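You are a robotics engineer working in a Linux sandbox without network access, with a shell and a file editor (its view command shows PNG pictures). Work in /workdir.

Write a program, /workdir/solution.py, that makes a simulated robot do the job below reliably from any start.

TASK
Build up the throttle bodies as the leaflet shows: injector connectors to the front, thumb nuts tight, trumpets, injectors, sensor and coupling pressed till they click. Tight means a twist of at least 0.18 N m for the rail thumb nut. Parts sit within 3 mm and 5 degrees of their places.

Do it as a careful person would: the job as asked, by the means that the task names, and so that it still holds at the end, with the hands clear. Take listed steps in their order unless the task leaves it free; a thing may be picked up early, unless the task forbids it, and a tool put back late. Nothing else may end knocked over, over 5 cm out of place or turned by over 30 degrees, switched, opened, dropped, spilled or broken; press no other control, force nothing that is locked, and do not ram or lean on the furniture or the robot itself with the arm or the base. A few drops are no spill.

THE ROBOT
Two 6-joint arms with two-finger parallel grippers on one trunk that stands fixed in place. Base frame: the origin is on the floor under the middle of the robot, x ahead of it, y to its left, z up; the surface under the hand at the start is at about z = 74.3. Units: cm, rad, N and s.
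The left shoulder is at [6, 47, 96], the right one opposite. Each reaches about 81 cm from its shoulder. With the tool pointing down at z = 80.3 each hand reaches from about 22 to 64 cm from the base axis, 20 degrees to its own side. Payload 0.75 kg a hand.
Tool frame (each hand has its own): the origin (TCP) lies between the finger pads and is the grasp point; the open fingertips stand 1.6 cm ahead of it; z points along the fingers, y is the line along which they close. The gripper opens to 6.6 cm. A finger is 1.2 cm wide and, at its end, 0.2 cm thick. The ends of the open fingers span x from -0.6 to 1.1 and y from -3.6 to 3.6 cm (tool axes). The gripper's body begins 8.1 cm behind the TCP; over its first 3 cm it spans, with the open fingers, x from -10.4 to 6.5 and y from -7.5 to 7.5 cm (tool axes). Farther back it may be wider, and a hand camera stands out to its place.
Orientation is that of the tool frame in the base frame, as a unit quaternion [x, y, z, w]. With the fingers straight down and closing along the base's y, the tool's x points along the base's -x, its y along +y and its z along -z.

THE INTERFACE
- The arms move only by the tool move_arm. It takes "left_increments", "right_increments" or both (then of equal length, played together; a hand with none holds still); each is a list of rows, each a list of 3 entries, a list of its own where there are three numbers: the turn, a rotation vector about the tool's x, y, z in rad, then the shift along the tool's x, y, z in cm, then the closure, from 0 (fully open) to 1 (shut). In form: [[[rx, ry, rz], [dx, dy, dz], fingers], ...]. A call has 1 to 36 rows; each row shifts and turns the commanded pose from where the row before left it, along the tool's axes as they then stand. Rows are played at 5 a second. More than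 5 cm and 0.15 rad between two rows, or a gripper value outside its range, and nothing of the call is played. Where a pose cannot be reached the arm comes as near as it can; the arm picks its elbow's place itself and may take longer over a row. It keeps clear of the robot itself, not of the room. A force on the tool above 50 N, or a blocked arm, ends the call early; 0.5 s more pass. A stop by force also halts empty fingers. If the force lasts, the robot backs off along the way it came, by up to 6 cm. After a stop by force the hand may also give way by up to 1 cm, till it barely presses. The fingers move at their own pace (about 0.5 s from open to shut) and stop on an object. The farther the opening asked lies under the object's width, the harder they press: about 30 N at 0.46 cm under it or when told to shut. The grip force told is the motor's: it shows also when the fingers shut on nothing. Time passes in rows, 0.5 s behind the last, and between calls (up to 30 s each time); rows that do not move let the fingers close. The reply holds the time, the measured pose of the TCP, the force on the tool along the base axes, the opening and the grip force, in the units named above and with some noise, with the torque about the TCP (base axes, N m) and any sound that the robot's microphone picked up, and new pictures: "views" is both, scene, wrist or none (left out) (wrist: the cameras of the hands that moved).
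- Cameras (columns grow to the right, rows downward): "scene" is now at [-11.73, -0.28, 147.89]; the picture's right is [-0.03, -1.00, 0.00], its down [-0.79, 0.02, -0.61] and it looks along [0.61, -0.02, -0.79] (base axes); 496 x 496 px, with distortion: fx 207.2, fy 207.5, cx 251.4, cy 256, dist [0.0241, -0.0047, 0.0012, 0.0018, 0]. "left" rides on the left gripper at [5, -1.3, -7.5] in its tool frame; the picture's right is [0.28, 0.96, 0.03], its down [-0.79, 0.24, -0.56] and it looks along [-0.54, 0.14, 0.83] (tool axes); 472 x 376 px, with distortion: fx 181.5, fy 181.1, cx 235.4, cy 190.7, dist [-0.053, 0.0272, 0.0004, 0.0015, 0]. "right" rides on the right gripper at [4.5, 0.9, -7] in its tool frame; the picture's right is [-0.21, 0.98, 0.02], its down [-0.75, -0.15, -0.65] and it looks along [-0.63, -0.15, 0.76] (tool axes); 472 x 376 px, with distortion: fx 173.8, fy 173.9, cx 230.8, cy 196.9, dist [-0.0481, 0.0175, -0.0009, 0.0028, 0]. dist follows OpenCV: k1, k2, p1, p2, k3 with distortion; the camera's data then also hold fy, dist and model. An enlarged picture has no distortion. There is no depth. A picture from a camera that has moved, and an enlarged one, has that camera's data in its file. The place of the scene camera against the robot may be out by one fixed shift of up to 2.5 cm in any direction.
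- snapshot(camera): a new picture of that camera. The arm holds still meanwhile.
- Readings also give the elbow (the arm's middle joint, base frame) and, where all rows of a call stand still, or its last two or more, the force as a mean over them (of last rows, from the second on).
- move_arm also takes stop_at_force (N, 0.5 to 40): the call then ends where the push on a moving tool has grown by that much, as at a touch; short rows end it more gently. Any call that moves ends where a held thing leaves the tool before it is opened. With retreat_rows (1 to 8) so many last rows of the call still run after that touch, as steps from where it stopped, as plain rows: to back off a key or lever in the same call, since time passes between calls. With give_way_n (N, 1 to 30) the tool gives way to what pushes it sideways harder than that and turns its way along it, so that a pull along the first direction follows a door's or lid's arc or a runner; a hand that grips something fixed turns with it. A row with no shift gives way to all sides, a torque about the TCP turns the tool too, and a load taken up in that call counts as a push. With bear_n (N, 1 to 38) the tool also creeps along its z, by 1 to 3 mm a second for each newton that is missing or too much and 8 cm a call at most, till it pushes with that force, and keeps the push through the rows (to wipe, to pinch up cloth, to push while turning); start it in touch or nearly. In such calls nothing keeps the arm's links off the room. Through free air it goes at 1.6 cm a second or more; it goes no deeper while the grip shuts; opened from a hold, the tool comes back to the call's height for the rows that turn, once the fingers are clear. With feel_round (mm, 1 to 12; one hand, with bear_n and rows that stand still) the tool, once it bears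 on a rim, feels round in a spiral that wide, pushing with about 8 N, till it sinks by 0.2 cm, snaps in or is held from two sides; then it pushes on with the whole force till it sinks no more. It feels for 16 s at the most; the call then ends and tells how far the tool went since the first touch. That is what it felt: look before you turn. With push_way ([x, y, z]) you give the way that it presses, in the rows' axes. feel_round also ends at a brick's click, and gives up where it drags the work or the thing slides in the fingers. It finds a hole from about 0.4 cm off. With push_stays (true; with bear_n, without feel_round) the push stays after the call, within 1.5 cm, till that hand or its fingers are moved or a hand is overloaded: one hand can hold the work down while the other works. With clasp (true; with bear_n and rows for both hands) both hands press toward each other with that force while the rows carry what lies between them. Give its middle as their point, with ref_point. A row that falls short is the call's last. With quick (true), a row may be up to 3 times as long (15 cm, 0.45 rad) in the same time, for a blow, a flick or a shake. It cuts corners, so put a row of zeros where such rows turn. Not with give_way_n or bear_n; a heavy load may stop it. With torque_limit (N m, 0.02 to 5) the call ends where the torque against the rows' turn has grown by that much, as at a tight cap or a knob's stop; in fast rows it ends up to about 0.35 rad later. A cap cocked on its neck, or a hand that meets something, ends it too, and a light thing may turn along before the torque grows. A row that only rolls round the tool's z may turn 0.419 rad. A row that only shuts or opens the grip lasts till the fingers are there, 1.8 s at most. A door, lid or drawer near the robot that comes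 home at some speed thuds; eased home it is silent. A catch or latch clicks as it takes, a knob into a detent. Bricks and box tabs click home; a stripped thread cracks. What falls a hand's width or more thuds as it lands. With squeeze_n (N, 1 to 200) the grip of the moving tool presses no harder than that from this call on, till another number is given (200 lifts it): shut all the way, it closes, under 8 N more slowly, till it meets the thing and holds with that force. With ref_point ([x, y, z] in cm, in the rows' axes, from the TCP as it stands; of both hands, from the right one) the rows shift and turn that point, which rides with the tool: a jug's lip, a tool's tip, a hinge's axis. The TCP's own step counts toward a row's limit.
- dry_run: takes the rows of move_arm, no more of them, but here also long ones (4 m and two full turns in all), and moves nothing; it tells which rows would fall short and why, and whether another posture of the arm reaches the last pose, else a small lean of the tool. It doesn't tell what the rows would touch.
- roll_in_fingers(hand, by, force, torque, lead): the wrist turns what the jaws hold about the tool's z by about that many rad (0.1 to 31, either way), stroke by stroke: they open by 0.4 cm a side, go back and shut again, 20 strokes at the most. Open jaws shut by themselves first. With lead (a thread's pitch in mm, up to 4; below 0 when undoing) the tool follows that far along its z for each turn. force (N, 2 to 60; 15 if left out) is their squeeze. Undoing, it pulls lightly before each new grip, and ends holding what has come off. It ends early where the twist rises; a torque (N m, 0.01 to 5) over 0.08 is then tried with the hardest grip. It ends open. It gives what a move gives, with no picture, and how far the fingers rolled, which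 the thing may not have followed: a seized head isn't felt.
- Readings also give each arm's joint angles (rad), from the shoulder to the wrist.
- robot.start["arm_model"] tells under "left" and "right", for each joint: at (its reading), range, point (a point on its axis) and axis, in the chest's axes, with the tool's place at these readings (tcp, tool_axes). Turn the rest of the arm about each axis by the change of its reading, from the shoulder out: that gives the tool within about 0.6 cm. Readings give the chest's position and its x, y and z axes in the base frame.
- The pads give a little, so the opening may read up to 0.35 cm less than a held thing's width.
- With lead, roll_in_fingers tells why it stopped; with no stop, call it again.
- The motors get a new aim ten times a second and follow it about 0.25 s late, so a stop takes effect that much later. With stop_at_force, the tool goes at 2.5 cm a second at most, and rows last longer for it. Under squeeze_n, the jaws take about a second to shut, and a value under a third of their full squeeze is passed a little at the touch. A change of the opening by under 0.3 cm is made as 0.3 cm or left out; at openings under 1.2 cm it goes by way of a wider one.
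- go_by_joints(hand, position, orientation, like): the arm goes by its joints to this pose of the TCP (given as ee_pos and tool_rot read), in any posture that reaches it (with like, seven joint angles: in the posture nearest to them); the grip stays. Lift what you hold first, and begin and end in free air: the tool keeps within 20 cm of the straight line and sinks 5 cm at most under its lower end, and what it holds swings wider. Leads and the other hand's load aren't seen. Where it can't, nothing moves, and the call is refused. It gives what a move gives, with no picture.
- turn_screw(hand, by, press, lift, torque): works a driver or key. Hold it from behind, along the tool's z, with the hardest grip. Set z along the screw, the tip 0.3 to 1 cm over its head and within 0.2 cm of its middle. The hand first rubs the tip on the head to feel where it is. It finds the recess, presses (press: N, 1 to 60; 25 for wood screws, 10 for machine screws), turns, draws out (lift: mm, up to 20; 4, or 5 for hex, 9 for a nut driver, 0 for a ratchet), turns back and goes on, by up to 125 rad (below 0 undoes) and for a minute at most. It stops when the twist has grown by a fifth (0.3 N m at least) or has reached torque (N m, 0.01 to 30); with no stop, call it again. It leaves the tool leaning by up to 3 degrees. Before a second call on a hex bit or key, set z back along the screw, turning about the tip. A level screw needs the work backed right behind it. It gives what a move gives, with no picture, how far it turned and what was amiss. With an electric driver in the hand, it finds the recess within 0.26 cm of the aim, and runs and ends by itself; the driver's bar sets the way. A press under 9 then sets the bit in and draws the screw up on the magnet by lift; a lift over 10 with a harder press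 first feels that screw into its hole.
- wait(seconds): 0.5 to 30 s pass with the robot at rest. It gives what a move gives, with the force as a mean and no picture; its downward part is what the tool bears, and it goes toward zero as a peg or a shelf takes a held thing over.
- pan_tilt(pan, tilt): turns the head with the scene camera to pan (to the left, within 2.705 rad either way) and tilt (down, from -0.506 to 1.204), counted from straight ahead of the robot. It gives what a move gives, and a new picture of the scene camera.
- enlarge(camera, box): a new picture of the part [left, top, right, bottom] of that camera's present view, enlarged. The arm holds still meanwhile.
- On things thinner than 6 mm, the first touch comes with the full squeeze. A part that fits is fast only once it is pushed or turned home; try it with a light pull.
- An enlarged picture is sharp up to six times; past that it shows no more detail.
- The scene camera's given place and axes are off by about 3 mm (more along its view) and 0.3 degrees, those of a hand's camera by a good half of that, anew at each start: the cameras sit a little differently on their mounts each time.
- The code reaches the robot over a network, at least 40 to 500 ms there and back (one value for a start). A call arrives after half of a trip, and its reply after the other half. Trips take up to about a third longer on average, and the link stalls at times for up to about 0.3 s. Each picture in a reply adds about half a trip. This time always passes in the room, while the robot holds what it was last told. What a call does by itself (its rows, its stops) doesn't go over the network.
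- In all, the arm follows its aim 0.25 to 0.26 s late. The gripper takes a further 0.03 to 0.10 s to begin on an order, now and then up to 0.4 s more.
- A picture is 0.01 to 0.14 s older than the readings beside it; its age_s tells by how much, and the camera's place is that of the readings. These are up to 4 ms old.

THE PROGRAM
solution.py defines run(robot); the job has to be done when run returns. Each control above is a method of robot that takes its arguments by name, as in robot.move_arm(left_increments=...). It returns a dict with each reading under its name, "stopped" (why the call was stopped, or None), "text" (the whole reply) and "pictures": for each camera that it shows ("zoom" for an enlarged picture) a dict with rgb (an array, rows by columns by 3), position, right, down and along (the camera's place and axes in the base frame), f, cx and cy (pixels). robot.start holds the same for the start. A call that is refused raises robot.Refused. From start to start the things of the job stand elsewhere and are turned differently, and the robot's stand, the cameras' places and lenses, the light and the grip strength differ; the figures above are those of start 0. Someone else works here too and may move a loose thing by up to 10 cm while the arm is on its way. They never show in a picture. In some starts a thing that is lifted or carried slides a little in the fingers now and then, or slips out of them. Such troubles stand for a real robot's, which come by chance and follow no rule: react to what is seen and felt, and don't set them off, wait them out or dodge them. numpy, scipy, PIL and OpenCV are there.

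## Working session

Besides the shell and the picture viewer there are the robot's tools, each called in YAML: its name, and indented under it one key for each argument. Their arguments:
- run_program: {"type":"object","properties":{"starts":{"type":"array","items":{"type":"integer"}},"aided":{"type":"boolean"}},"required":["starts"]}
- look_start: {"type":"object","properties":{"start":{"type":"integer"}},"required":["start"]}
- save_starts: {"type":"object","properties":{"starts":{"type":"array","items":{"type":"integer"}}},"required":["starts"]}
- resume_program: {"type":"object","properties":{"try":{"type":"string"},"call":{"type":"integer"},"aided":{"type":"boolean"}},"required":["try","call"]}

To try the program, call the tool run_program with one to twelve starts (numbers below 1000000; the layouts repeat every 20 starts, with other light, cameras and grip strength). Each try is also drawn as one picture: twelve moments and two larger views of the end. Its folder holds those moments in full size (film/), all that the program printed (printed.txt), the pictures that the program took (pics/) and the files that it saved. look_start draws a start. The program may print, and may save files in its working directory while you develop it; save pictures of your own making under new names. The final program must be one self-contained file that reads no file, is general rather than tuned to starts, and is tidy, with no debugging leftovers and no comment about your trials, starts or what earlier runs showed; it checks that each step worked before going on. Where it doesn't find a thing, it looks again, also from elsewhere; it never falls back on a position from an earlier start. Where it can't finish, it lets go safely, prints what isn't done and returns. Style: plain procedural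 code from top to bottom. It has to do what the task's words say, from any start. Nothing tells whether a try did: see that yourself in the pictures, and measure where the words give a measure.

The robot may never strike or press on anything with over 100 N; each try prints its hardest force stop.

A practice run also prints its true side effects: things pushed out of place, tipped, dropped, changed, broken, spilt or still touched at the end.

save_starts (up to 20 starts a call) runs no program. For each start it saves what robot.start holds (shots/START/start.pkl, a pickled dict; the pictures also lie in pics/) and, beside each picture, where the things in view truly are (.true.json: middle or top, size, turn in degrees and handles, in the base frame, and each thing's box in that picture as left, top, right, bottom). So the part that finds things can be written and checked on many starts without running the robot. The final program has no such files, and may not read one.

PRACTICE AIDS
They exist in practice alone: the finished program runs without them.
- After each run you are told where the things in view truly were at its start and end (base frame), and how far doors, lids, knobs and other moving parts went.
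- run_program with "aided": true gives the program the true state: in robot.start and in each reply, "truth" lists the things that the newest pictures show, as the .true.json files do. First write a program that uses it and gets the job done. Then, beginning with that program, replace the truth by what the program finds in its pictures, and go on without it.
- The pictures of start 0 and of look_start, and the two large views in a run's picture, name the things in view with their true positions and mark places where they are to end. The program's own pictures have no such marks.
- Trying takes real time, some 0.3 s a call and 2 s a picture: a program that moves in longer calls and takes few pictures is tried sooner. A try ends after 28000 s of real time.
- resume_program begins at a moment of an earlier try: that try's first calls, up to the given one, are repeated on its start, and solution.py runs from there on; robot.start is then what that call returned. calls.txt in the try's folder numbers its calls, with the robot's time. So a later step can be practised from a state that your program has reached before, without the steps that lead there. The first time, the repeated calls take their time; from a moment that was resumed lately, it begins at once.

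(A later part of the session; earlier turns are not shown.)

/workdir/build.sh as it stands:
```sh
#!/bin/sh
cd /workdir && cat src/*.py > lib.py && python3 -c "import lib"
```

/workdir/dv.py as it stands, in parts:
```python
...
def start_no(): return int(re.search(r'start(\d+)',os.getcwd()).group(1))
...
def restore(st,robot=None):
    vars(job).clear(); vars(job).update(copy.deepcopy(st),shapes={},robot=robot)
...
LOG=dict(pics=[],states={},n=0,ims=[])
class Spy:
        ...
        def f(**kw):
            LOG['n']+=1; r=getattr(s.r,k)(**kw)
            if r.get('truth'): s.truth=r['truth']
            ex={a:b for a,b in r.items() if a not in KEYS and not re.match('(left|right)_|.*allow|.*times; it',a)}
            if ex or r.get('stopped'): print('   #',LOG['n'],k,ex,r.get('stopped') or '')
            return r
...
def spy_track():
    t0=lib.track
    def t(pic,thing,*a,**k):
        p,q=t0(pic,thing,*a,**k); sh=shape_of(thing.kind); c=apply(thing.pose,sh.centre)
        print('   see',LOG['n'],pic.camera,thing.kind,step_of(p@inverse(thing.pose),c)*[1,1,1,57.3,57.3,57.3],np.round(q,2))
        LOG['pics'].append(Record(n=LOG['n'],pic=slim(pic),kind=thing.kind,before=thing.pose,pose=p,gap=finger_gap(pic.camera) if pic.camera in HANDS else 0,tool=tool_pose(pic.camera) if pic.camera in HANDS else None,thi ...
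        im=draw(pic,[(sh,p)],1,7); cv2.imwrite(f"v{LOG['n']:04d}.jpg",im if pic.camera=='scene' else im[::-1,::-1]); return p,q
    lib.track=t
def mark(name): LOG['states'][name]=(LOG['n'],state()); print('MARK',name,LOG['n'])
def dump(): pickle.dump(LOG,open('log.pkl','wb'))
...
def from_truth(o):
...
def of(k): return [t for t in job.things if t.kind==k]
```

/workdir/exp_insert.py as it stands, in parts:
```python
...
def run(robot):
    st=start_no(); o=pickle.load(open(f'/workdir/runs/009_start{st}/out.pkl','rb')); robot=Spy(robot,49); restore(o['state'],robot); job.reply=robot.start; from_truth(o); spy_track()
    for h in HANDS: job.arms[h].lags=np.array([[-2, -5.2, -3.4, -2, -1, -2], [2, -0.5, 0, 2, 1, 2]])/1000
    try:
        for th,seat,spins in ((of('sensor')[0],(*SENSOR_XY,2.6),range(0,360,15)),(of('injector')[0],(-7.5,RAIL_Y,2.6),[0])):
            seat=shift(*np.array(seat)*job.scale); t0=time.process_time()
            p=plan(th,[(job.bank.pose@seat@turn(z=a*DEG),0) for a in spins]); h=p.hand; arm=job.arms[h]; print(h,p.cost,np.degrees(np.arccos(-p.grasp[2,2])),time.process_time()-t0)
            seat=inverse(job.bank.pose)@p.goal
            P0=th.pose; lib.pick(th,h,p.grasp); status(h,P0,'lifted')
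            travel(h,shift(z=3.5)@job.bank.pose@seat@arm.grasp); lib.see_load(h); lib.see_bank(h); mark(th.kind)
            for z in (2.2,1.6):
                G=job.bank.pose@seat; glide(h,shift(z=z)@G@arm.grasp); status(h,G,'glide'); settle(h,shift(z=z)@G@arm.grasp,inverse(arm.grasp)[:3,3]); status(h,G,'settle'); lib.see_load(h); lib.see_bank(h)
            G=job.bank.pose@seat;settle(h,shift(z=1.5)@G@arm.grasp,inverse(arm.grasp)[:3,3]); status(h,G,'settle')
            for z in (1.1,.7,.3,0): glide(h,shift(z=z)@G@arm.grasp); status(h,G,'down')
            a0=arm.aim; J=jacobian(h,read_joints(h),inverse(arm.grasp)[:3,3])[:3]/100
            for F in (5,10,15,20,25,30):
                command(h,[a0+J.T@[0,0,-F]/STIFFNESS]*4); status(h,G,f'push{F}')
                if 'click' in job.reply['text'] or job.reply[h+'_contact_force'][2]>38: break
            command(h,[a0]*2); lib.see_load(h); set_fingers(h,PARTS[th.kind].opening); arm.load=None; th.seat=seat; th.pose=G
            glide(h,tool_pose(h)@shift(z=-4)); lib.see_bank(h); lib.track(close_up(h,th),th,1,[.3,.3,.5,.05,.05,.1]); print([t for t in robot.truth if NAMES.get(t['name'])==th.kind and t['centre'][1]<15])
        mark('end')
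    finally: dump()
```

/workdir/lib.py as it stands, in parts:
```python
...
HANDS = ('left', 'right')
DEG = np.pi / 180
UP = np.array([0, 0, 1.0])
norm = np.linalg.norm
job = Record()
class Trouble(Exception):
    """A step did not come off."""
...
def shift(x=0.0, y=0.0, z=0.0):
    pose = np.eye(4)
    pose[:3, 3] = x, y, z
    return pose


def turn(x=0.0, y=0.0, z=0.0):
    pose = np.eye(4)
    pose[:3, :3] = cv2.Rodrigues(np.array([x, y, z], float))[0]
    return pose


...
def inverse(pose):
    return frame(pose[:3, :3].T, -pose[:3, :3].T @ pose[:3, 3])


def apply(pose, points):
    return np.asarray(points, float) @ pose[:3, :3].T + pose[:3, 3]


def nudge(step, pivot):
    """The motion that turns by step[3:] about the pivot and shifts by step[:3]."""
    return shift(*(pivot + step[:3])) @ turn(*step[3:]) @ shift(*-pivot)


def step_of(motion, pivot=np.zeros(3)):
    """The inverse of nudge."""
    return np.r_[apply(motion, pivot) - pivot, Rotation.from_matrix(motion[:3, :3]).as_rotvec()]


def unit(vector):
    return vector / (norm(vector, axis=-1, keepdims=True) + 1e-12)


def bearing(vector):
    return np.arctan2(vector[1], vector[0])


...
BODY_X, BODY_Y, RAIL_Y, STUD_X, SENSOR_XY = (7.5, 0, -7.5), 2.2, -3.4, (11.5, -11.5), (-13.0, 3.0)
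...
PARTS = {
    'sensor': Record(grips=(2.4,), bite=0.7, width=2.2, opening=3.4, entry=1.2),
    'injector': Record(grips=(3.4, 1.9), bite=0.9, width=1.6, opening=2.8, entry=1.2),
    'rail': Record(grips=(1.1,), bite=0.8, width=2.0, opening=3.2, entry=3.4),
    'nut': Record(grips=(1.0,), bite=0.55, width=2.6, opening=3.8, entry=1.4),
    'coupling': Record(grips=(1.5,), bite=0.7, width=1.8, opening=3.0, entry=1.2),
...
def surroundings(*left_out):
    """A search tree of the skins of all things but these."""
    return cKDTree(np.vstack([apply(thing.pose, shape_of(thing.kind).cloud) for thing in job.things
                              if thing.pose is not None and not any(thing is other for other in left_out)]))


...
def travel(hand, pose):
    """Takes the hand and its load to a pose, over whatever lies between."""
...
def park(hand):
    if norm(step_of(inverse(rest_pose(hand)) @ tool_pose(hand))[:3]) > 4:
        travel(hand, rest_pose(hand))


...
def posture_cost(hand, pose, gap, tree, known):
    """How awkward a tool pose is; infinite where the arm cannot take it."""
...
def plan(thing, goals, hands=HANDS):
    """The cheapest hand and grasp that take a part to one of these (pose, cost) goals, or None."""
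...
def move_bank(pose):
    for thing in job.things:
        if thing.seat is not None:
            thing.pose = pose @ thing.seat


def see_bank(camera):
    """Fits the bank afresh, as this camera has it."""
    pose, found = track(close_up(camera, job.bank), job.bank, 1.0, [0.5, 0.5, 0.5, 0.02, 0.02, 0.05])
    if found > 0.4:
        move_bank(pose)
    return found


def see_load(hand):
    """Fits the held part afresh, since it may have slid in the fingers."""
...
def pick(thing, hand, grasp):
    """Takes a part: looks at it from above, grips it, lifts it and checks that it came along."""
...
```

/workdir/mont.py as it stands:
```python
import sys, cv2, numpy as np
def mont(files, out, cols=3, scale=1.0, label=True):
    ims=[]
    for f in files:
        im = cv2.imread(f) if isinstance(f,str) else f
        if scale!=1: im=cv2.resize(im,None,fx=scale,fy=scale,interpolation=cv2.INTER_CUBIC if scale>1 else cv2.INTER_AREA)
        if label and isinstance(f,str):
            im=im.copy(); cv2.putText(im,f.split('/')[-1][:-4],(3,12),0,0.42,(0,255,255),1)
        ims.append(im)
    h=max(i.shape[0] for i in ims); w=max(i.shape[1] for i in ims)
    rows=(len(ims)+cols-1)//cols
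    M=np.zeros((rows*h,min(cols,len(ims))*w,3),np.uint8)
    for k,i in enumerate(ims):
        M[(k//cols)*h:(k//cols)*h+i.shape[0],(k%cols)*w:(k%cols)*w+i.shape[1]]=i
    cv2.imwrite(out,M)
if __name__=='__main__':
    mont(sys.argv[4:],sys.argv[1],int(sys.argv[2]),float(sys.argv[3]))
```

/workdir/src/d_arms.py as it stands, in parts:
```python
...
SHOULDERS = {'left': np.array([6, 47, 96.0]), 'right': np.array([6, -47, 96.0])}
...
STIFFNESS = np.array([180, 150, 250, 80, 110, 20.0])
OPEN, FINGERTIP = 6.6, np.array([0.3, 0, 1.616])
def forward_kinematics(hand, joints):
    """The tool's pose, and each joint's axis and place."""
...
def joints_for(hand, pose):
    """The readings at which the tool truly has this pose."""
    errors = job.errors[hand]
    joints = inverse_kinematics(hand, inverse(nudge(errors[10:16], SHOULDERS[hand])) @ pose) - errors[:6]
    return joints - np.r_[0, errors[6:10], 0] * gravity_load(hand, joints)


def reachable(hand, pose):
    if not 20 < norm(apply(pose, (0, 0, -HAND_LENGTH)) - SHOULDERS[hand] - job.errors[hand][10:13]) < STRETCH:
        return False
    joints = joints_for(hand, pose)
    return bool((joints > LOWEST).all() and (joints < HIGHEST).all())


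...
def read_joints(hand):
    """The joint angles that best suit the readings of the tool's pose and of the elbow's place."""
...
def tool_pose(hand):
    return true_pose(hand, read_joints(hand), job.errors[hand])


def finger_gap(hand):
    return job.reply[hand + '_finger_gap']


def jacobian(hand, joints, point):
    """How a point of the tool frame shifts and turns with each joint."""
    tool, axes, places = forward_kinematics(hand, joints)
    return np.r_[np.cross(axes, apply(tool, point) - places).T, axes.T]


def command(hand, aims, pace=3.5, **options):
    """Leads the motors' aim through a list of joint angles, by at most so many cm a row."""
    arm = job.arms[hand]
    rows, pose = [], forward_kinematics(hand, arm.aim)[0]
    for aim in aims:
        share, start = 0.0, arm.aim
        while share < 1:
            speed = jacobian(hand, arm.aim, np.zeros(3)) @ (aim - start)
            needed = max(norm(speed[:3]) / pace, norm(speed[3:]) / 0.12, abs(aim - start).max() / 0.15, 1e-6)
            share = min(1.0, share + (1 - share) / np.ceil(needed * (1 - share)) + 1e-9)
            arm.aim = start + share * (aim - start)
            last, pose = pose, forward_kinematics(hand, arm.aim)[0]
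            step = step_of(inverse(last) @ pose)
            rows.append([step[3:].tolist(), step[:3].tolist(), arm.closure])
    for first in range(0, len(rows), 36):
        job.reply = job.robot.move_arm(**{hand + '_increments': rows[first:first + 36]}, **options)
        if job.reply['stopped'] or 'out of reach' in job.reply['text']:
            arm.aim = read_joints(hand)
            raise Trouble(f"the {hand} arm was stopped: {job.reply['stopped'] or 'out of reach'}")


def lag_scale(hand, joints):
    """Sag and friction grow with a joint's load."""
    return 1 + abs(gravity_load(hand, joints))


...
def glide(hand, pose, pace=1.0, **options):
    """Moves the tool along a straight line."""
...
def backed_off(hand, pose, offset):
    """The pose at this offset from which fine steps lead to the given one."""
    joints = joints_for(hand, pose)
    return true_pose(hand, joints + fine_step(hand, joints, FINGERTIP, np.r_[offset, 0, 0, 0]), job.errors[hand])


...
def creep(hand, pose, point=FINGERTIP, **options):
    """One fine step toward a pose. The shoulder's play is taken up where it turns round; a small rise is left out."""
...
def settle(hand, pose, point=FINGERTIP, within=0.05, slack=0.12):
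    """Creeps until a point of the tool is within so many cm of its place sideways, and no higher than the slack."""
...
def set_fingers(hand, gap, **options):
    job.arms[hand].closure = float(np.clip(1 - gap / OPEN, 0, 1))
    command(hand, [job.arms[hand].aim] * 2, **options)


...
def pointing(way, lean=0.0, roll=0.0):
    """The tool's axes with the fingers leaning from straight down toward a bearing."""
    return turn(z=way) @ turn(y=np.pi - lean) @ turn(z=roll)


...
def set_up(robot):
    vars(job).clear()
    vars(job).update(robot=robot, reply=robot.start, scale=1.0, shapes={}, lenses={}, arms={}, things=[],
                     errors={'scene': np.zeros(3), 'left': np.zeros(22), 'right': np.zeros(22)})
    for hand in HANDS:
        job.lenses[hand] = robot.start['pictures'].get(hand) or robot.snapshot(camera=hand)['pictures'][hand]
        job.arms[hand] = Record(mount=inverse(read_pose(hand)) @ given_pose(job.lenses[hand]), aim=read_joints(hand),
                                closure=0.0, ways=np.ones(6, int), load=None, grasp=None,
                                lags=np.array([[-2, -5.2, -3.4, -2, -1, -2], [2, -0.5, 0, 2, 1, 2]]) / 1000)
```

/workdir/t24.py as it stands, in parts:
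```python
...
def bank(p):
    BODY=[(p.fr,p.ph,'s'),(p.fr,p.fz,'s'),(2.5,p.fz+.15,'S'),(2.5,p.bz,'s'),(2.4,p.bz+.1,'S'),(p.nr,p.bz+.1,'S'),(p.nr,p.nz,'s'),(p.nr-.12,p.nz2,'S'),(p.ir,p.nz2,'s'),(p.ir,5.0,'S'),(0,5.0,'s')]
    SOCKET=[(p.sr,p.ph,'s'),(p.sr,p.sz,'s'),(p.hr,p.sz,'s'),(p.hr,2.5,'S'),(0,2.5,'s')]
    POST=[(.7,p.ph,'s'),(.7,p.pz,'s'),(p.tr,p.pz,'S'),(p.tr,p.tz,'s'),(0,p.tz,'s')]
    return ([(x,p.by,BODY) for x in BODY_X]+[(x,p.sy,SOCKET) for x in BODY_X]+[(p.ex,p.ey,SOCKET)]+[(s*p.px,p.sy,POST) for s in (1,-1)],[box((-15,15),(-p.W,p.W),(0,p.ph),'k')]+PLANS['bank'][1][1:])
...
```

View /workdir/tmp/b.png

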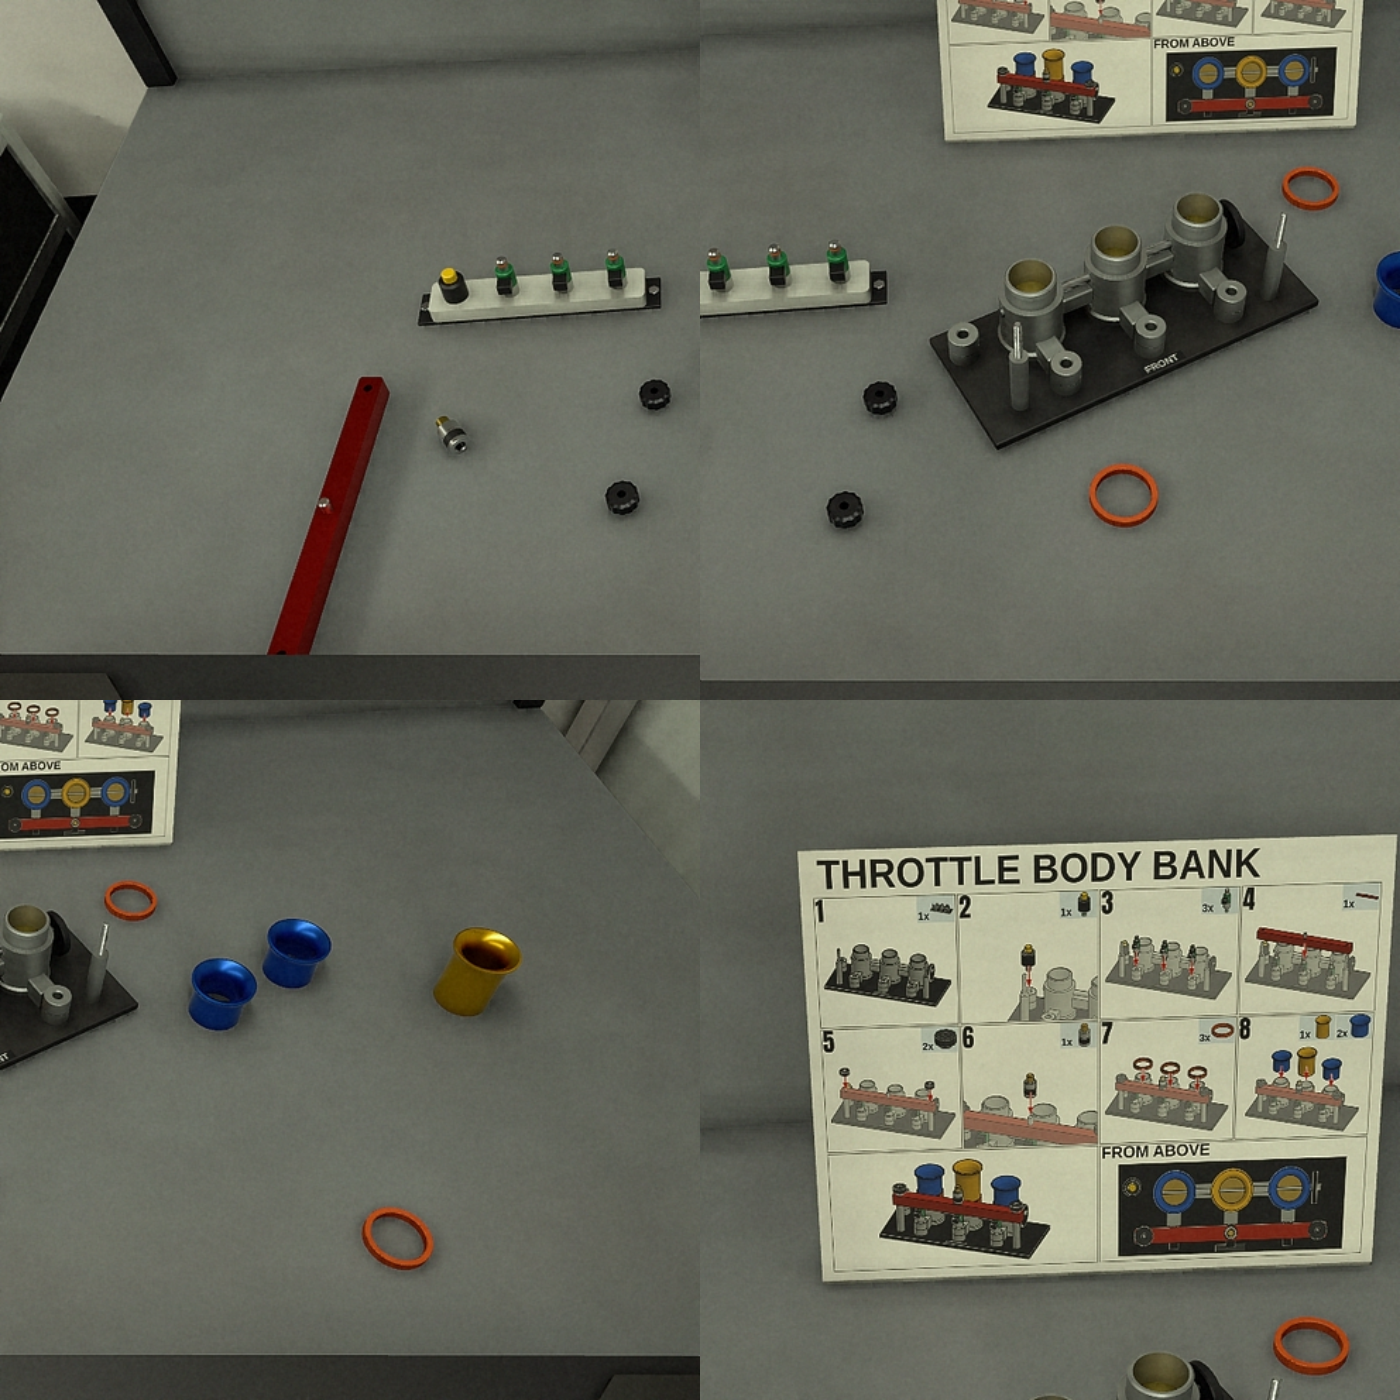

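View /workdir/tmp/a.png

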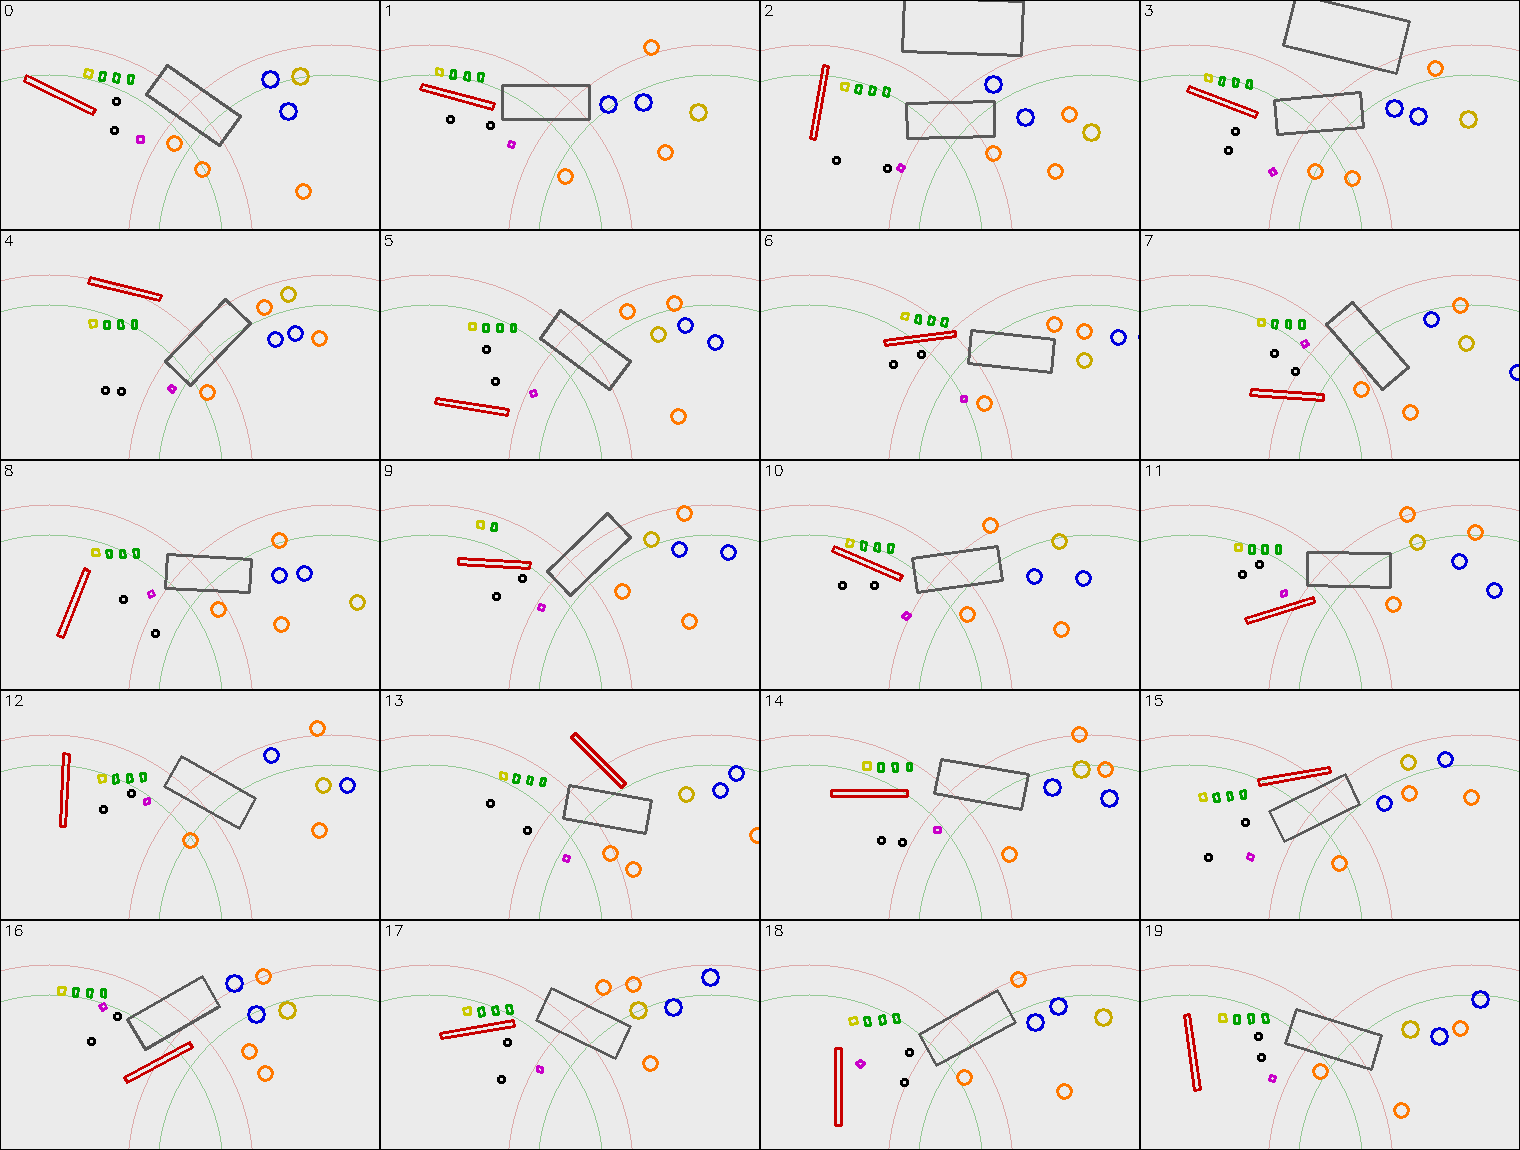

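```bash
cd /workdir && python3 - <<'E'
import re
p='src/d_arms.py'; s=open(p).read()
a=s.index('def command('); b=s.index('def lag_scale')
s=s[:a]+'''def rows_for(hand, aims, pace):
    """The rows that lead the motors' aim through a list of joint angles, by at most so many cm a row."""
    arm = job.arms[hand]
    rows, pose = [], forward_kinematics(hand, arm.aim)[0]
    for aim in aims:
        share, start = 0.0, arm.aim
        while share < 1:
            speed = jacobian(hand, arm.aim, np.zeros(3)) @ (aim - start)
            needed = max(norm(speed[:3]) / pace, norm(speed[3:]) / 0.12, abs(aim - start).max() / 0.15, 1e-6)
            share = min(1.0, share + (1 - share) / np.ceil(needed * (1 - share)) + 1e-9)
            arm.aim = start + share * (aim - start)
            last, pose = pose, forward_kinematics(hand, arm.aim)[0]
            step = step_of(inverse(last) @ pose)
            rows.append([step[3:].tolist(), step[:3].tolist(), arm.closure])
    return rows


def play(rows, **options):
    """Plays the rows of one hand or both, and counts the clicks that are heard."""
    for first in range(0, max(map(len, rows.values())), 36):
        job.reply = job.robot.move_arm(**{hand + '_increments': rows[hand][first:first + 36] for hand in rows},
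                                       **options)
        job.clicks += any(word in str(job.reply.get('heard')) for word in ('click', 'snap'))
        if job.reply['stopped'] or 'out of reach' in job.reply['text']:
            for hand in rows:
                job.arms[hand].aim = read_joints(hand)
            raise Trouble(f"a move was stopped: {job.reply['stopped'] or 'out of reach'}")


def command(hand, aims, pace=3.5, **options):
    play({hand: rows_for(hand, aims, pace)}, **options)


'''+s[b:]
s=s.replace("arms={}, things=[],","arms={}, things=[], clicks=0,")
open(p,'w').write(s)
E
cat > src/i_fit.py <<'E'


def held_pose(hand):
    return tool_pose(hand) @ inverse(job.arms[hand].grasp)


def lower(hand, goal, strain=0.6):
    """Lowers the load onto a pose until the hand lags by so many cm; gives its height above that pose."""
    arm, behind = job.arms[hand], 0.0
    height = (held_pose(hand) - goal)[2, 3]
    while behind < strain and height > -0.6:
        creep(hand, shift(z=height - 0.35) @ goal @ arm.grasp, inverse(arm.grasp)[:3, 3])
        before, height = height, (held_pose(hand) - goal)[2, 3]
        behind = max(0.0, behind + 0.35 - (before - height))
    return height


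def press(hand, point, most=36):
    """Pushes straight down, harder and harder, until something clicks."""
    rest, clicks = job.arms[hand].aim, job.clicks
    push = -jacobian(hand, read_joints(hand), point)[2] / 100 / STIFFNESS
    for force in range(3, most + 1, 3):
        command(hand, [rest + force * push] * 3)
        if job.clicks > clicks or norm(job.reply[hand + '_contact_force']) > 42:
            break
    command(hand, [rest] * 2)


def let_go(hand):
    """Takes the strain off the arm, opens the fingers and draws them away."""
    arm, joints = job.arms[hand], read_joints(hand)
    command(hand, [joints + arm.lags[arm.ways, range(6)] * lag_scale(hand, joints)] * 2)
    thing, arm.load = arm.load, None
    thing.pose = held_pose(hand)
    set_fingers(hand, PARTS[thing.kind].opening)
    creep(hand, shift(*3.5 * unit(UP - tool_pose(hand)[:3, 2])) @ tool_pose(hand))


def put_down(hand, goal):
    arm = job.arms[hand]
    travel(hand, backed_off(hand, goal @ arm.grasp, 2.5 * UP))
    see_load(hand)
    settle(hand, shift(z=0.8) @ goal @ arm.grasp, within=0.3, slack=0.3)
    lower(hand, goal, 0.4)
    let_go(hand)


def bank_path(goal):
    step = step_of(goal @ inverse(job.bank.pose), job.bank.pose[:3, 3])
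    count = int((norm(step[:3]) + 12 * abs(step[5])) / 0.8) + 2
    return [nudge(step * share, job.bank.pose[:3, 3]) @ job.bank.pose for share in np.linspace(0, 1, count)]


def post_grips(hand, path):
    """The tool poses in which a hand holds its post of the bank all along a path."""
    post = np.array([-np.sign(SHOULDERS[hand][1]) * STUD_X[0], RAIL_Y, 5.6]) * job.scale
    tree, best = surroundings(), (np.inf, None)
    first = bearing(apply(path[0], post) - SHOULDERS[hand])
    for offset, lean, share in product(range(-45, 46, 15), range(0, 57, 8), (1, 0.5)):
        poses = [shift(*apply(pose, post)) @ turn(z=share * step_of(pose @ inverse(path[0]))[5])
                 @ pointing(first + offset * DEG, lean * DEG) @ shift(x=-0.2) for pose in path]
        cost = posture_cost(hand, poses[0], 3.4, tree, {}) + (offset / 60) ** 2 + (lean / 60) ** 2 + 1 - share
        if cost < best[0] and all(reachable(hand, pose) for pose in poses):
            best = cost, poses
    return best[1]


def slide_bank(goal):
    """Slides the bank over the table by its two posts."""
    for hand in HANDS:
        job.arms[hand].closure = 1 - 3.4 / OPEN
        grasp = inverse(job.bank.pose) @ post_grips(hand, bank_path(goal))[0]
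        travel(hand, backed_off(hand, job.bank.pose @ grasp, 4 * UP))
        see_bank(hand)
        settle(hand, job.bank.pose @ grasp, within=0.12, slack=0.4)
        set_fingers(hand, 0)
    path, rows = bank_path(goal), {}
    for hand in HANDS:
        poses, lag = post_grips(hand, path), job.arms[hand].aim - read_joints(hand)
        held = inverse(poses[0]) @ tool_pose(hand)
        rows[hand] = rows_for(hand, [joints_for(hand, pose @ held) + lag for pose in poses], 4)
    play(rows)
    play({hand: rows_for(hand, np.linspace(job.arms[hand].aim, read_joints(hand), 5), 4) for hand in HANDS})
    left, right = (tool_pose(hand)[:2, 3] for hand in HANDS)
    move_bank(shift(*(left + right) / 2, job.table) @ turn(z=bearing(right - left)) @ shift(y=-RAIL_Y * job.scale))
    for hand in HANDS:
        set_fingers(hand, 3.8)
        glide(hand, shift(z=7) @ tool_pose(hand))
        park(hand)
E
./build.sh
cat >> dv.py <<'E'
def spy_moves(names=('creep',),full=False):
    p0=lib.play
    def p(rows,**k):
        try: p0(rows,**k)
        finally:
            import traceback
            fn=[f.name for f in traceback.extract_stack() if f.filename.endswith('lib.py') and f.name not in('command','follow')]
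            for h in rows:
                a=job.arms[h]; P=tool_pose(h)@inverse(a.grasp) if a.load else tool_pose(h)@shift(*FINGERTIP)
                if hasattr(job,'bank'): P=inverse(job.bank.pose)@P
                tilt=np.degrees(np.arcsin(np.clip(P[:2,2],-1,1)))
                TRACE.write(f"{LOG['n']} t{job.reply['t']:.0f} {'>'.join(fn[-3:])} {h[0]} {a.load.kind if a.load else '-'} p{P[:3,3]} tilt{tilt.round(1)} yaw{np.degrees(bearing(P[:,0])):.1f} F{np.round(job.reply.get(h+'_mean force',job.reply[h+'_contact_force'])).astype(int)} gap{finger_gap(h)} g{job.reply[h+'_gripper_force']} {job.reply.get('heard') or ''}\n"); TRACE.flush()
    lib.play=p
    global TRACE; TRACE=open('trace.txt','w')
def resume(robot,run,name):
    n,st=pickle.load(open(f'/workdir/runs/{run}/log.pkl','rb'))['states'][name]; robot=Spy(robot,n); restore(st,robot); job.reply={**job.reply,**robot.start}; spy_track(); spy_moves(); return robot
E
cat > solution.py <<'E'
import sys; sys.path.insert(0,'/workdir')
from dv import *
def run(robot):
    st=start_no(); o=pickle.load(open(f'/workdir/runs/009_start{st}/out.pkl','rb')); robot=Spy(robot,49); restore(o['state'],robot); job.reply=robot.start; from_truth(o); spy_track(); spy_moves(); job.clicks=0
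    for h in HANDS: job.arms[h].lags=np.array([[-2, -5.2, -3.4, -2, -1, -2], [2, -0.5, 0, 2, 1, 2]])/1000
    try:
        th=min(of('ring'),key=lambda t:norm(t.pose[:2,3]-(38,0)))
        p=plan(th,[(shift(32,-25,job.table)@turn(z=a*DEG),0) for a in range(0,360,30)],['right'])
        command('right',[job.arms['right'].aim],squeeze_n=3)
        lib.pick(th,p.hand,p.grasp); lib.put_down(p.hand,p.goal)
        command('right',[job.arms['right'].aim],squeeze_n=200)
        th=min(of('nut'),key=lambda t:norm(t.pose[:2,3]-(35,0)))
        p=plan(th,[(shift(30,28,job.table)@turn(z=a*DEG),0) for a in range(0,360,30)],['left'])
        lib.pick(th,p.hand,p.grasp); lib.put_down(p.hand,p.goal)
        mark('cleared')
        lib.slide_bank(shift(35,0,job.table)@turn(z=-90*DEG)); print(job.bank.pose[:3,3],bearing(job.bank.pose[:,0])/DEG)
        lib.see_bank('scene'); print(job.bank.pose[:3,3],bearing(job.bank.pose[:,0])/DEG)
        mark('slid')
    finally: dump()
E
```

```text
(no output)
```

resume_program:
  try: "009_start18"
  call: 49
  aided: true

```text
start 18: the program crashed; ended at 225 s after 66 calls; force stops 0; side effects: tb bank is still touched; picture: runs/017_start18/film.png
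truly, at the start (base frame, cm): trumpet seal ring middle [36.2, -4.8, 73.6]; trumpet seal ring middle [31.4, -38.0, 73.6]; trumpet seal ring middle [68.7, -22.9, 73.6]; fuel rail middle [32.9, 37.2, 74.8], turned -180.0 degrees; short intake trumpet middle [59.7, -36.3, 75.2], turned 104.0 degrees; green injector middle [54.9, 27.4, 76.5], turned -84.0 degrees; long intake trumpet middle [56.3, -51.1, 76.3], turned 95.0 degrees; green injector middle [55.4, 22.6, 76.5], turned -84.0 degrees; short intake trumpet middle [54.6, -28.5, 75.2], turned -63.0 degrees; green injector middle [55.9, 17.8, 76.5], turned -84.0 degrees; air pressure sensor middle [55.0, 32.2, 75.9], turned -84.0 degrees; fuel coupling middle [40.7, 29.9, 74.1], turned 44.0 degrees; rail thumb nut middle [34.6, 15.2, 74.0], turned 48.0 degrees; rail thumb nut middle [44.6, 13.6, 74.0], turned 116.0 degrees; throttle body bank middle [52.6, -5.7, 78.4], turned -61.0 degrees
truly, at the end (base frame, cm): trumpet seal ring middle [36.4, -4.9, 73.6]; trumpet seal ring middle [31.4, -38.0, 73.6]; trumpet seal ring middle [68.7, -22.9, 73.6]; fuel rail middle [32.9, 37.2, 74.8], turned -180.0 degrees; short intake trumpet middle [59.7, -36.3, 75.2], turned 104.0 degrees; green injector middle [54.9, 27.4, 76.5], turned -84.0 degrees; long intake trumpet middle [56.3, -51.1, 76.3], turned 95.0 degrees; green injector middle [55.4, 22.6, 76.5], turned -84.0 degrees; short intake trumpet middle [54.6, -28.5, 75.2], turned -63.0 degrees; air pressure sensor middle [55.0, 32.2, 75.9], turned -84.0 degrees; fuel coupling middle [40.7, 29.9, 74.1], turned 44.0 degrees; rail thumb nut middle [31.8, 27.2, 74.0], turned 62.0 degrees; throttle body bank middle [49.5, -4.2, 78.4], turned -65.0 degrees; throttle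 body leaflet middle [85.1, -8.5, 85.5], turned -87.0 degrees
   see 52 right ring [ 0.07  0.19  0.11  0.15  0.22 -0.  ] 0.99
   see 67 right ring [-0.27 -0.42 -0.33  0.65 -0.17  0.01] 0.1
   see 69 right ring [-0.03  0.27  0.06  0.06 -0.06 -0.  ] 0.01
   see 80 left nut [-0.09 -0.23  0.35 -0.04  0.37 -0.  ] 0.64
   see 93 left nut [-0.05  0.   -0.01  0.32  0.32  0.  ] 0.56
   see 95 left nut [ 0.03  0.04  0.02  0.24  0.13 -0.01] 0.6
MARK cleared 102
   see 104 left bank [ 0.06 -0.07  0.02  0.1   0.15  0.07] 0.7
   see 112 right bank [-0.19 -0.04  0.08  0.98 -0.67  0.34] 0.64
   # 115 move_arm {'stopped in row 11 (right hand)': 'the held thing left the tool; the commanded pose is now the measured one'} stopped in row 11 (right hand): the held thing left the tool; the commanded pose is now the measured one
Traceback (most recent call last):
  File "solution.py", line 16, in run
    lib.slide_bank(shift(35,0,job.table)@turn(z=-90*DEG)); print(job.bank.pose[:3,3],bearing(job.bank.pose[:,0])/DEG)
    ~~~~~~~~~~~~~~^^^^^^^^^^^^^^^^^^^^^^^^^^^^^^^^^^^^^^^
  File "/workdir/lib.py", line 1009, in slide_bank
    play(rows)
    ~~~~^^^^^^
  File "/workdir/dv.py", line 61, in p
    try: p0(rows,**k)
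         ~~^^^^^^^^^^
  File "/workdir/lib.py", line 510, in play
    raise Trouble(f"a move was stopped: {job.reply['stopped'] or 'out of reach'}")
lib.Trouble: a move was stopped: stopped in row 11 (right hand): the held thing left the tool; the commanded pose is now the measured one
```

```bash
cd /workdir && cat runs/017_start18/trace.txt | cut -c1-150; rm -f tmp/a.png; cd runs/017_start18; ls film; python3 ../../mont.py ../../tmp/a.png 3 1 v0052.jpg v0067.jpg v0080.jpg v0093.jpg v0104.jpg v0112.jpg
```

```text
50 t98  r - p[ 40.41 -37.25  28.64] tilt[-0.2  0. ] yaw-138.3 F[ 0  0 -4] gap6.53 g0.1 
51 t105 pick>travel r - p[ -8.89 -14.01   5.27] tilt[-0.2 -0.5] yaw-43.1 F[2 2 3] gap6.24 g0.1 
53 t108 pick>settle>creep r - p[ -8.86 -14.03   3.29] tilt[-0.2 -0.6] yaw-44.1 F[0 2 2] gap6.24 g0.1 
54 t109 pick>settle>creep r - p[ -8.8  -13.9    3.13] tilt[ 0.1 -0. ] yaw-44.1 F[-2 -2  3] gap6.24 g0.0 
55 t111 pick>settle>creep r - p[ -8.8  -13.62   1.38] tilt[-0.1  0.5] yaw-44.2 F[1 1 3] gap6.24 g0.0 
56 t112 pick>settle>creep r - p[ -8.79 -13.72   1.25] tilt[-0.1  0.4] yaw-44.2 F[2 3 3] gap6.24 g0.1 
57 t114 pick>settle>creep r - p[ -8.86 -14.01   0.25] tilt[-0.6 -0.3] yaw-43.7 F[-1 -3  4] gap6.24 g0.0 
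58 t115 pick>settle>creep r - p[ -8.84 -13.98   0.24] tilt[-0.5 -0.2] yaw-43.7 F[-5 -8  9] gap6.29 g0.6 
59 t117 pick>settle>creep r - p[ -8.84 -13.95   0.25] tilt[-0.5 -0.1] yaw-43.7 F[-4 -6 15] gap6.32 g1.3 
60 t118 pick>settle>creep r - p[ -8.87 -13.93   0.26] tilt[-0.2  0.2] yaw-43.3 F[-6 -7 19] gap6.35 g3.2 
61 t120 pick>settle>creep r - p[ -8.88 -13.92   0.26] tilt[-0.3  0.2] yaw-43.3 F[-12 -15  20] gap6.35 g3.4 
62 t121 pick>settle>creep r - p[ -8.87 -13.9    0.27] tilt[-0.2  0.2] yaw-43.3 F[-10 -12  21] gap6.37 g3.9 
63 t122 pick>settle>creep r - p[ -8.87 -13.91   0.27] tilt[-0.2  0.2] yaw-43.4 F[ -8 -10  22] gap6.37 g4.7 
64 t124 pick>settle>creep r - p[ -8.85 -13.89   0.26] tilt[-0.3  0.4] yaw-43.6 F[-12 -14  26] gap6.4 g5.8 
65 t130 pick>set_fingers r - p[ -8.85 -13.89   0.26] tilt[-0.3  0.4] yaw-43.6 F[-12 -13  26] gap6.4 g5.4 
66 t132 pick>creep r ring p[ -8.7  -12.59   2.39] tilt[ 1.6 -1.7] yaw57.9 F[-2 -1 -3] gap4.35 g0.1 
68 t137 put_down>travel r ring p[  8.53 -25.61   2.54] tilt[0.5 0.1] yaw32.3 F[2 1 3] gap0.0 g13.3 
70 t139 put_down>settle>creep r ring p[  8.73 -25.94   0.73] tilt[-0.2  1.2] yaw31.6 F[-2 -2  3] gap0.0 g13.4 
71 t141 put_down>lower>creep r ring p[  8.82 -25.82   0.44] tilt[-0.4  0.6] yaw31.4 F[0 2 4] gap0.0 g13.2 
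72 t142 put_down>lower>creep r ring p[  8.85 -25.71   0.1 ] tilt[-0.3  0.4] yaw31.8 F[0 0 3] gap0.0 g13.2 
73 t144 put_down>lower>creep r ring p[  8.86 -25.71   0.06] tilt[-0.3  0.2] yaw31.9 F[-2  0 11] gap0.0 g13.6 
74 t145 put_down>lower>creep r ring p[  8.86 -25.68   0.06] tilt[0.1 0.4] yaw31.8 F[-6 -4 21] gap0.0 g13.1 
75 t146 put_down>let_go r ring p[  8.85 -25.71   0.06] tilt[0.1 0.5] yaw31.8 F[-2 -1 10] gap0.0 g13.4 
76 t148 put_down>let_go>set_fingers r - p[  9.2  -25.41   0.4 ] tilt[ 0.4 -0.5] yaw-73.0 F[ 0 -2  5] gap6.18 g0.0 
77 t150 put_down>let_go>creep r - p[  8.97 -25.43   3.88] tilt[-0.  -0.6] yaw-72.6 F[ 4  3 -5] gap6.18 g0.0 
78 t151  r - p[  8.97 -25.43   3.88] tilt[-0.  -0.6] yaw-72.6 F[ 4  3 -5] gap6.18 g0.1 
79 t158 pick>travel l - p[-27.21  -5.79   5.72] tilt[ 0.2 -0.3] yaw-176.4 F[ 2 -2  3] gap4.48 g0.1 
81 t161 pick>settle>creep l - p[-27.15  -5.86   3.83] tilt[-0.3 -0.5] yaw-176.2 F[-1  1  3] gap3.78 g0.1 
82 t162 pick>settle>creep l - p[-26.89  -5.7    3.7 ] tilt[ 0.6 -0. ] yaw-176.1 F[-1  2  2] gap3.78 g0.0 
83 t164 pick>settle>creep l - p[-26.73  -5.83   1.81] tilt[0.5 0.1] yaw-176.0 F[ 1 -1  3] gap3.78 g0.1 
84 t165 pick>settle>creep l - p[-26.75  -5.92   1.71] tilt[ 0.7 -0.1] yaw-175.8 F[0 1 4] gap3.78 g0.0 
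85 t167 pick>settle>creep l - p[-26.88  -5.9    1.68] tilt[ 0.4 -0.1] yaw-176.4 F[-3  2  2] gap3.78 g0.1 
86 t168 pick>settle>creep l - p[-26.91  -5.84   1.6 ] tilt[ 0.2 -0.3] yaw-176.0 F[-4  4  2] gap3.78 g0.0 
87 t170 pick>settle>creep l - p[-26.8   -5.81   1.02] tilt[ 0.5 -0.8] yaw-176.0 F[-1  1  3] gap3.78 g0.0 
88 t171 pick>settle>creep l - p[-26.99  -5.67   0.78] tilt[ 0.1 -0.1] yaw-176.1 F[-4  5  3] gap3.78 g0.1 
89 t173 pick>settle>creep l - p[-26.89  -5.71   0.75] tilt[ 0.4 -0.1] yaw-175.7 F[-2  2  2] gap3.78 g0.0 
90 t174 pick>settle>creep l - p[-26.87  -5.78   0.76] tilt[ 0.5 -0.3] yaw-175.7 F[0 2 2] gap3.78 g0.0 
91 t176 pick>set_fingers l - p[-26.86  -5.81   0.76] tilt[ 0.5 -0.4] yaw-175.8 F[-1  2  3] gap2.43 g32.6 
92 t178 pick>creep l nut p[-26.9   -5.84   2.52] tilt[0.3 0.3] yaw109.0 F[ 2 -2 -6] gap2.43 g32.9 
94 t182 put_down>travel l nut p[-38.67  -2.71   2.52] tilt[-0.2  0.4] yaw121.9 F[ 2 -1  3] gap2.43 g32.7 
96 t184 put_down>settle>creep l nut p[-39.21  -2.59   0.82] tilt[0.9 0. ] yaw121.9 F[ 1 -1  3] gap2.43 g33.1 
97 t186 put_down>lower>creep l nut p[-39.19  -2.56   0.41] tilt[0.6 0.6] yaw121.9 F[-2  0  9] gap2.43 g32.4 
98 t187 put_down>lower>creep l nut p[-38.96  -2.42   0.35] tilt[0.4 0.1] yaw122.0 F[-7  5 24] gap2.43 g32.9 
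99 t188 put_down>lower>creep l nut p[-38.8   -2.34   0.34] tilt[-0.1 -0.2] yaw122.2 F[-6  6 26] gap2.43 g32.9 
100 t190 put_down>let_go l nut p[-38.8   -2.35   0.36] tilt[-0.  -0.1] yaw122.4 F[-2  2 14] gap2.43 g33.2 
101 t191 put_down>let_go>set_fingers l - p[-38.81  -2.38   0.65] tilt[1.4 0.5] yaw-162.2 F[-1  1  5] gap3.81 g0.1 
102 t193 put_down>let_go>creep l - p[-39.06  -2.73   3.99] tilt[ 0.9 -0.1] yaw-162.1 F[ 3 -2 -6] gap3.81 g0.0 
103 t200 slide_bank>travel l - p[-11.21  -3.47   7.93] tilt[15.8  3. ] yaw-168.5 F[ 3 -2  3] gap3.43 g0.1 
105 t203 slide_bank>settle>creep l - p[-11.48  -3.47   4.02] tilt[15.1  3.4] yaw-168.6 F[ 2 -3  3] gap3.43 g0.0 
106 t204 slide_bank>settle>creep l - p[-11.42  -3.66   3.55] tilt[15.3  2.5] yaw-168.6 F[0 0 2] gap3.43 g0.1 
107 t206 slide_bank>settle>creep l - p[-11.34  -3.32   3.61] tilt[15.5  3.4] yaw-168.6 F[ 4 -4 -3] gap3.43 g0.1 
108 t207 slide_bank>settle>creep l - p[-11.35  -3.28   3.62] tilt[15.6  3.2] yaw-168.3 F[ 4 -6 -4] gap3.43 g0.0 
109 t209 slide_bank>settle>creep l - p[-11.21  -3.33   3.99] tilt[16.   3.4] yaw-168.3 F[ 4 -5 -4] gap3.43 g0.0 
110 t210 slide_bank>set_fingers l - p[-11.14  -3.27   4.04] tilt[16.3  3.3] yaw-168.5 F[ 2 -3 -2] gap1.35 g33.1 
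111 t216 slide_bank>travel r - p[11.5  -3.49  8.09] tilt[-0.7  8.4] yaw-85.5 F[-11  -7   1] gap3.4 g0.0 
113 t219 slide_bank>settle>creep r - p[11.57 -3.31  3.96] tilt[-0.2  6.4] yaw-85.9 F[-11  -8   1] gap3.4 g0.1 
114 t220 slide_bank>set_fingers r - p[11.52 -3.32  3.96] tilt[-0.4  6.3] yaw-86.1 F[-10  -6   3] gap1.35 g32.7 
115 t225 slide_bank l - p[-14.98  -4.42   4.25] tilt[17.9  0.1] yaw-176.8 F[ 2 -3 -6] gap1.35 g32.8 
115 t225 slide_bank r - p[ 6.98 -9.24  2.41] tilt[0.5 4.7] yaw-95.6 F[-2 -2  0] gap0.0 g25.6 
00_93s.png
01_98s.png
02_111s.png
03_117s.png
04_124s.png
05_139s.png
06_148s.png
07_167s.png
08_176s.png
09_185s.png
10_216s.png
11_225s.png
```

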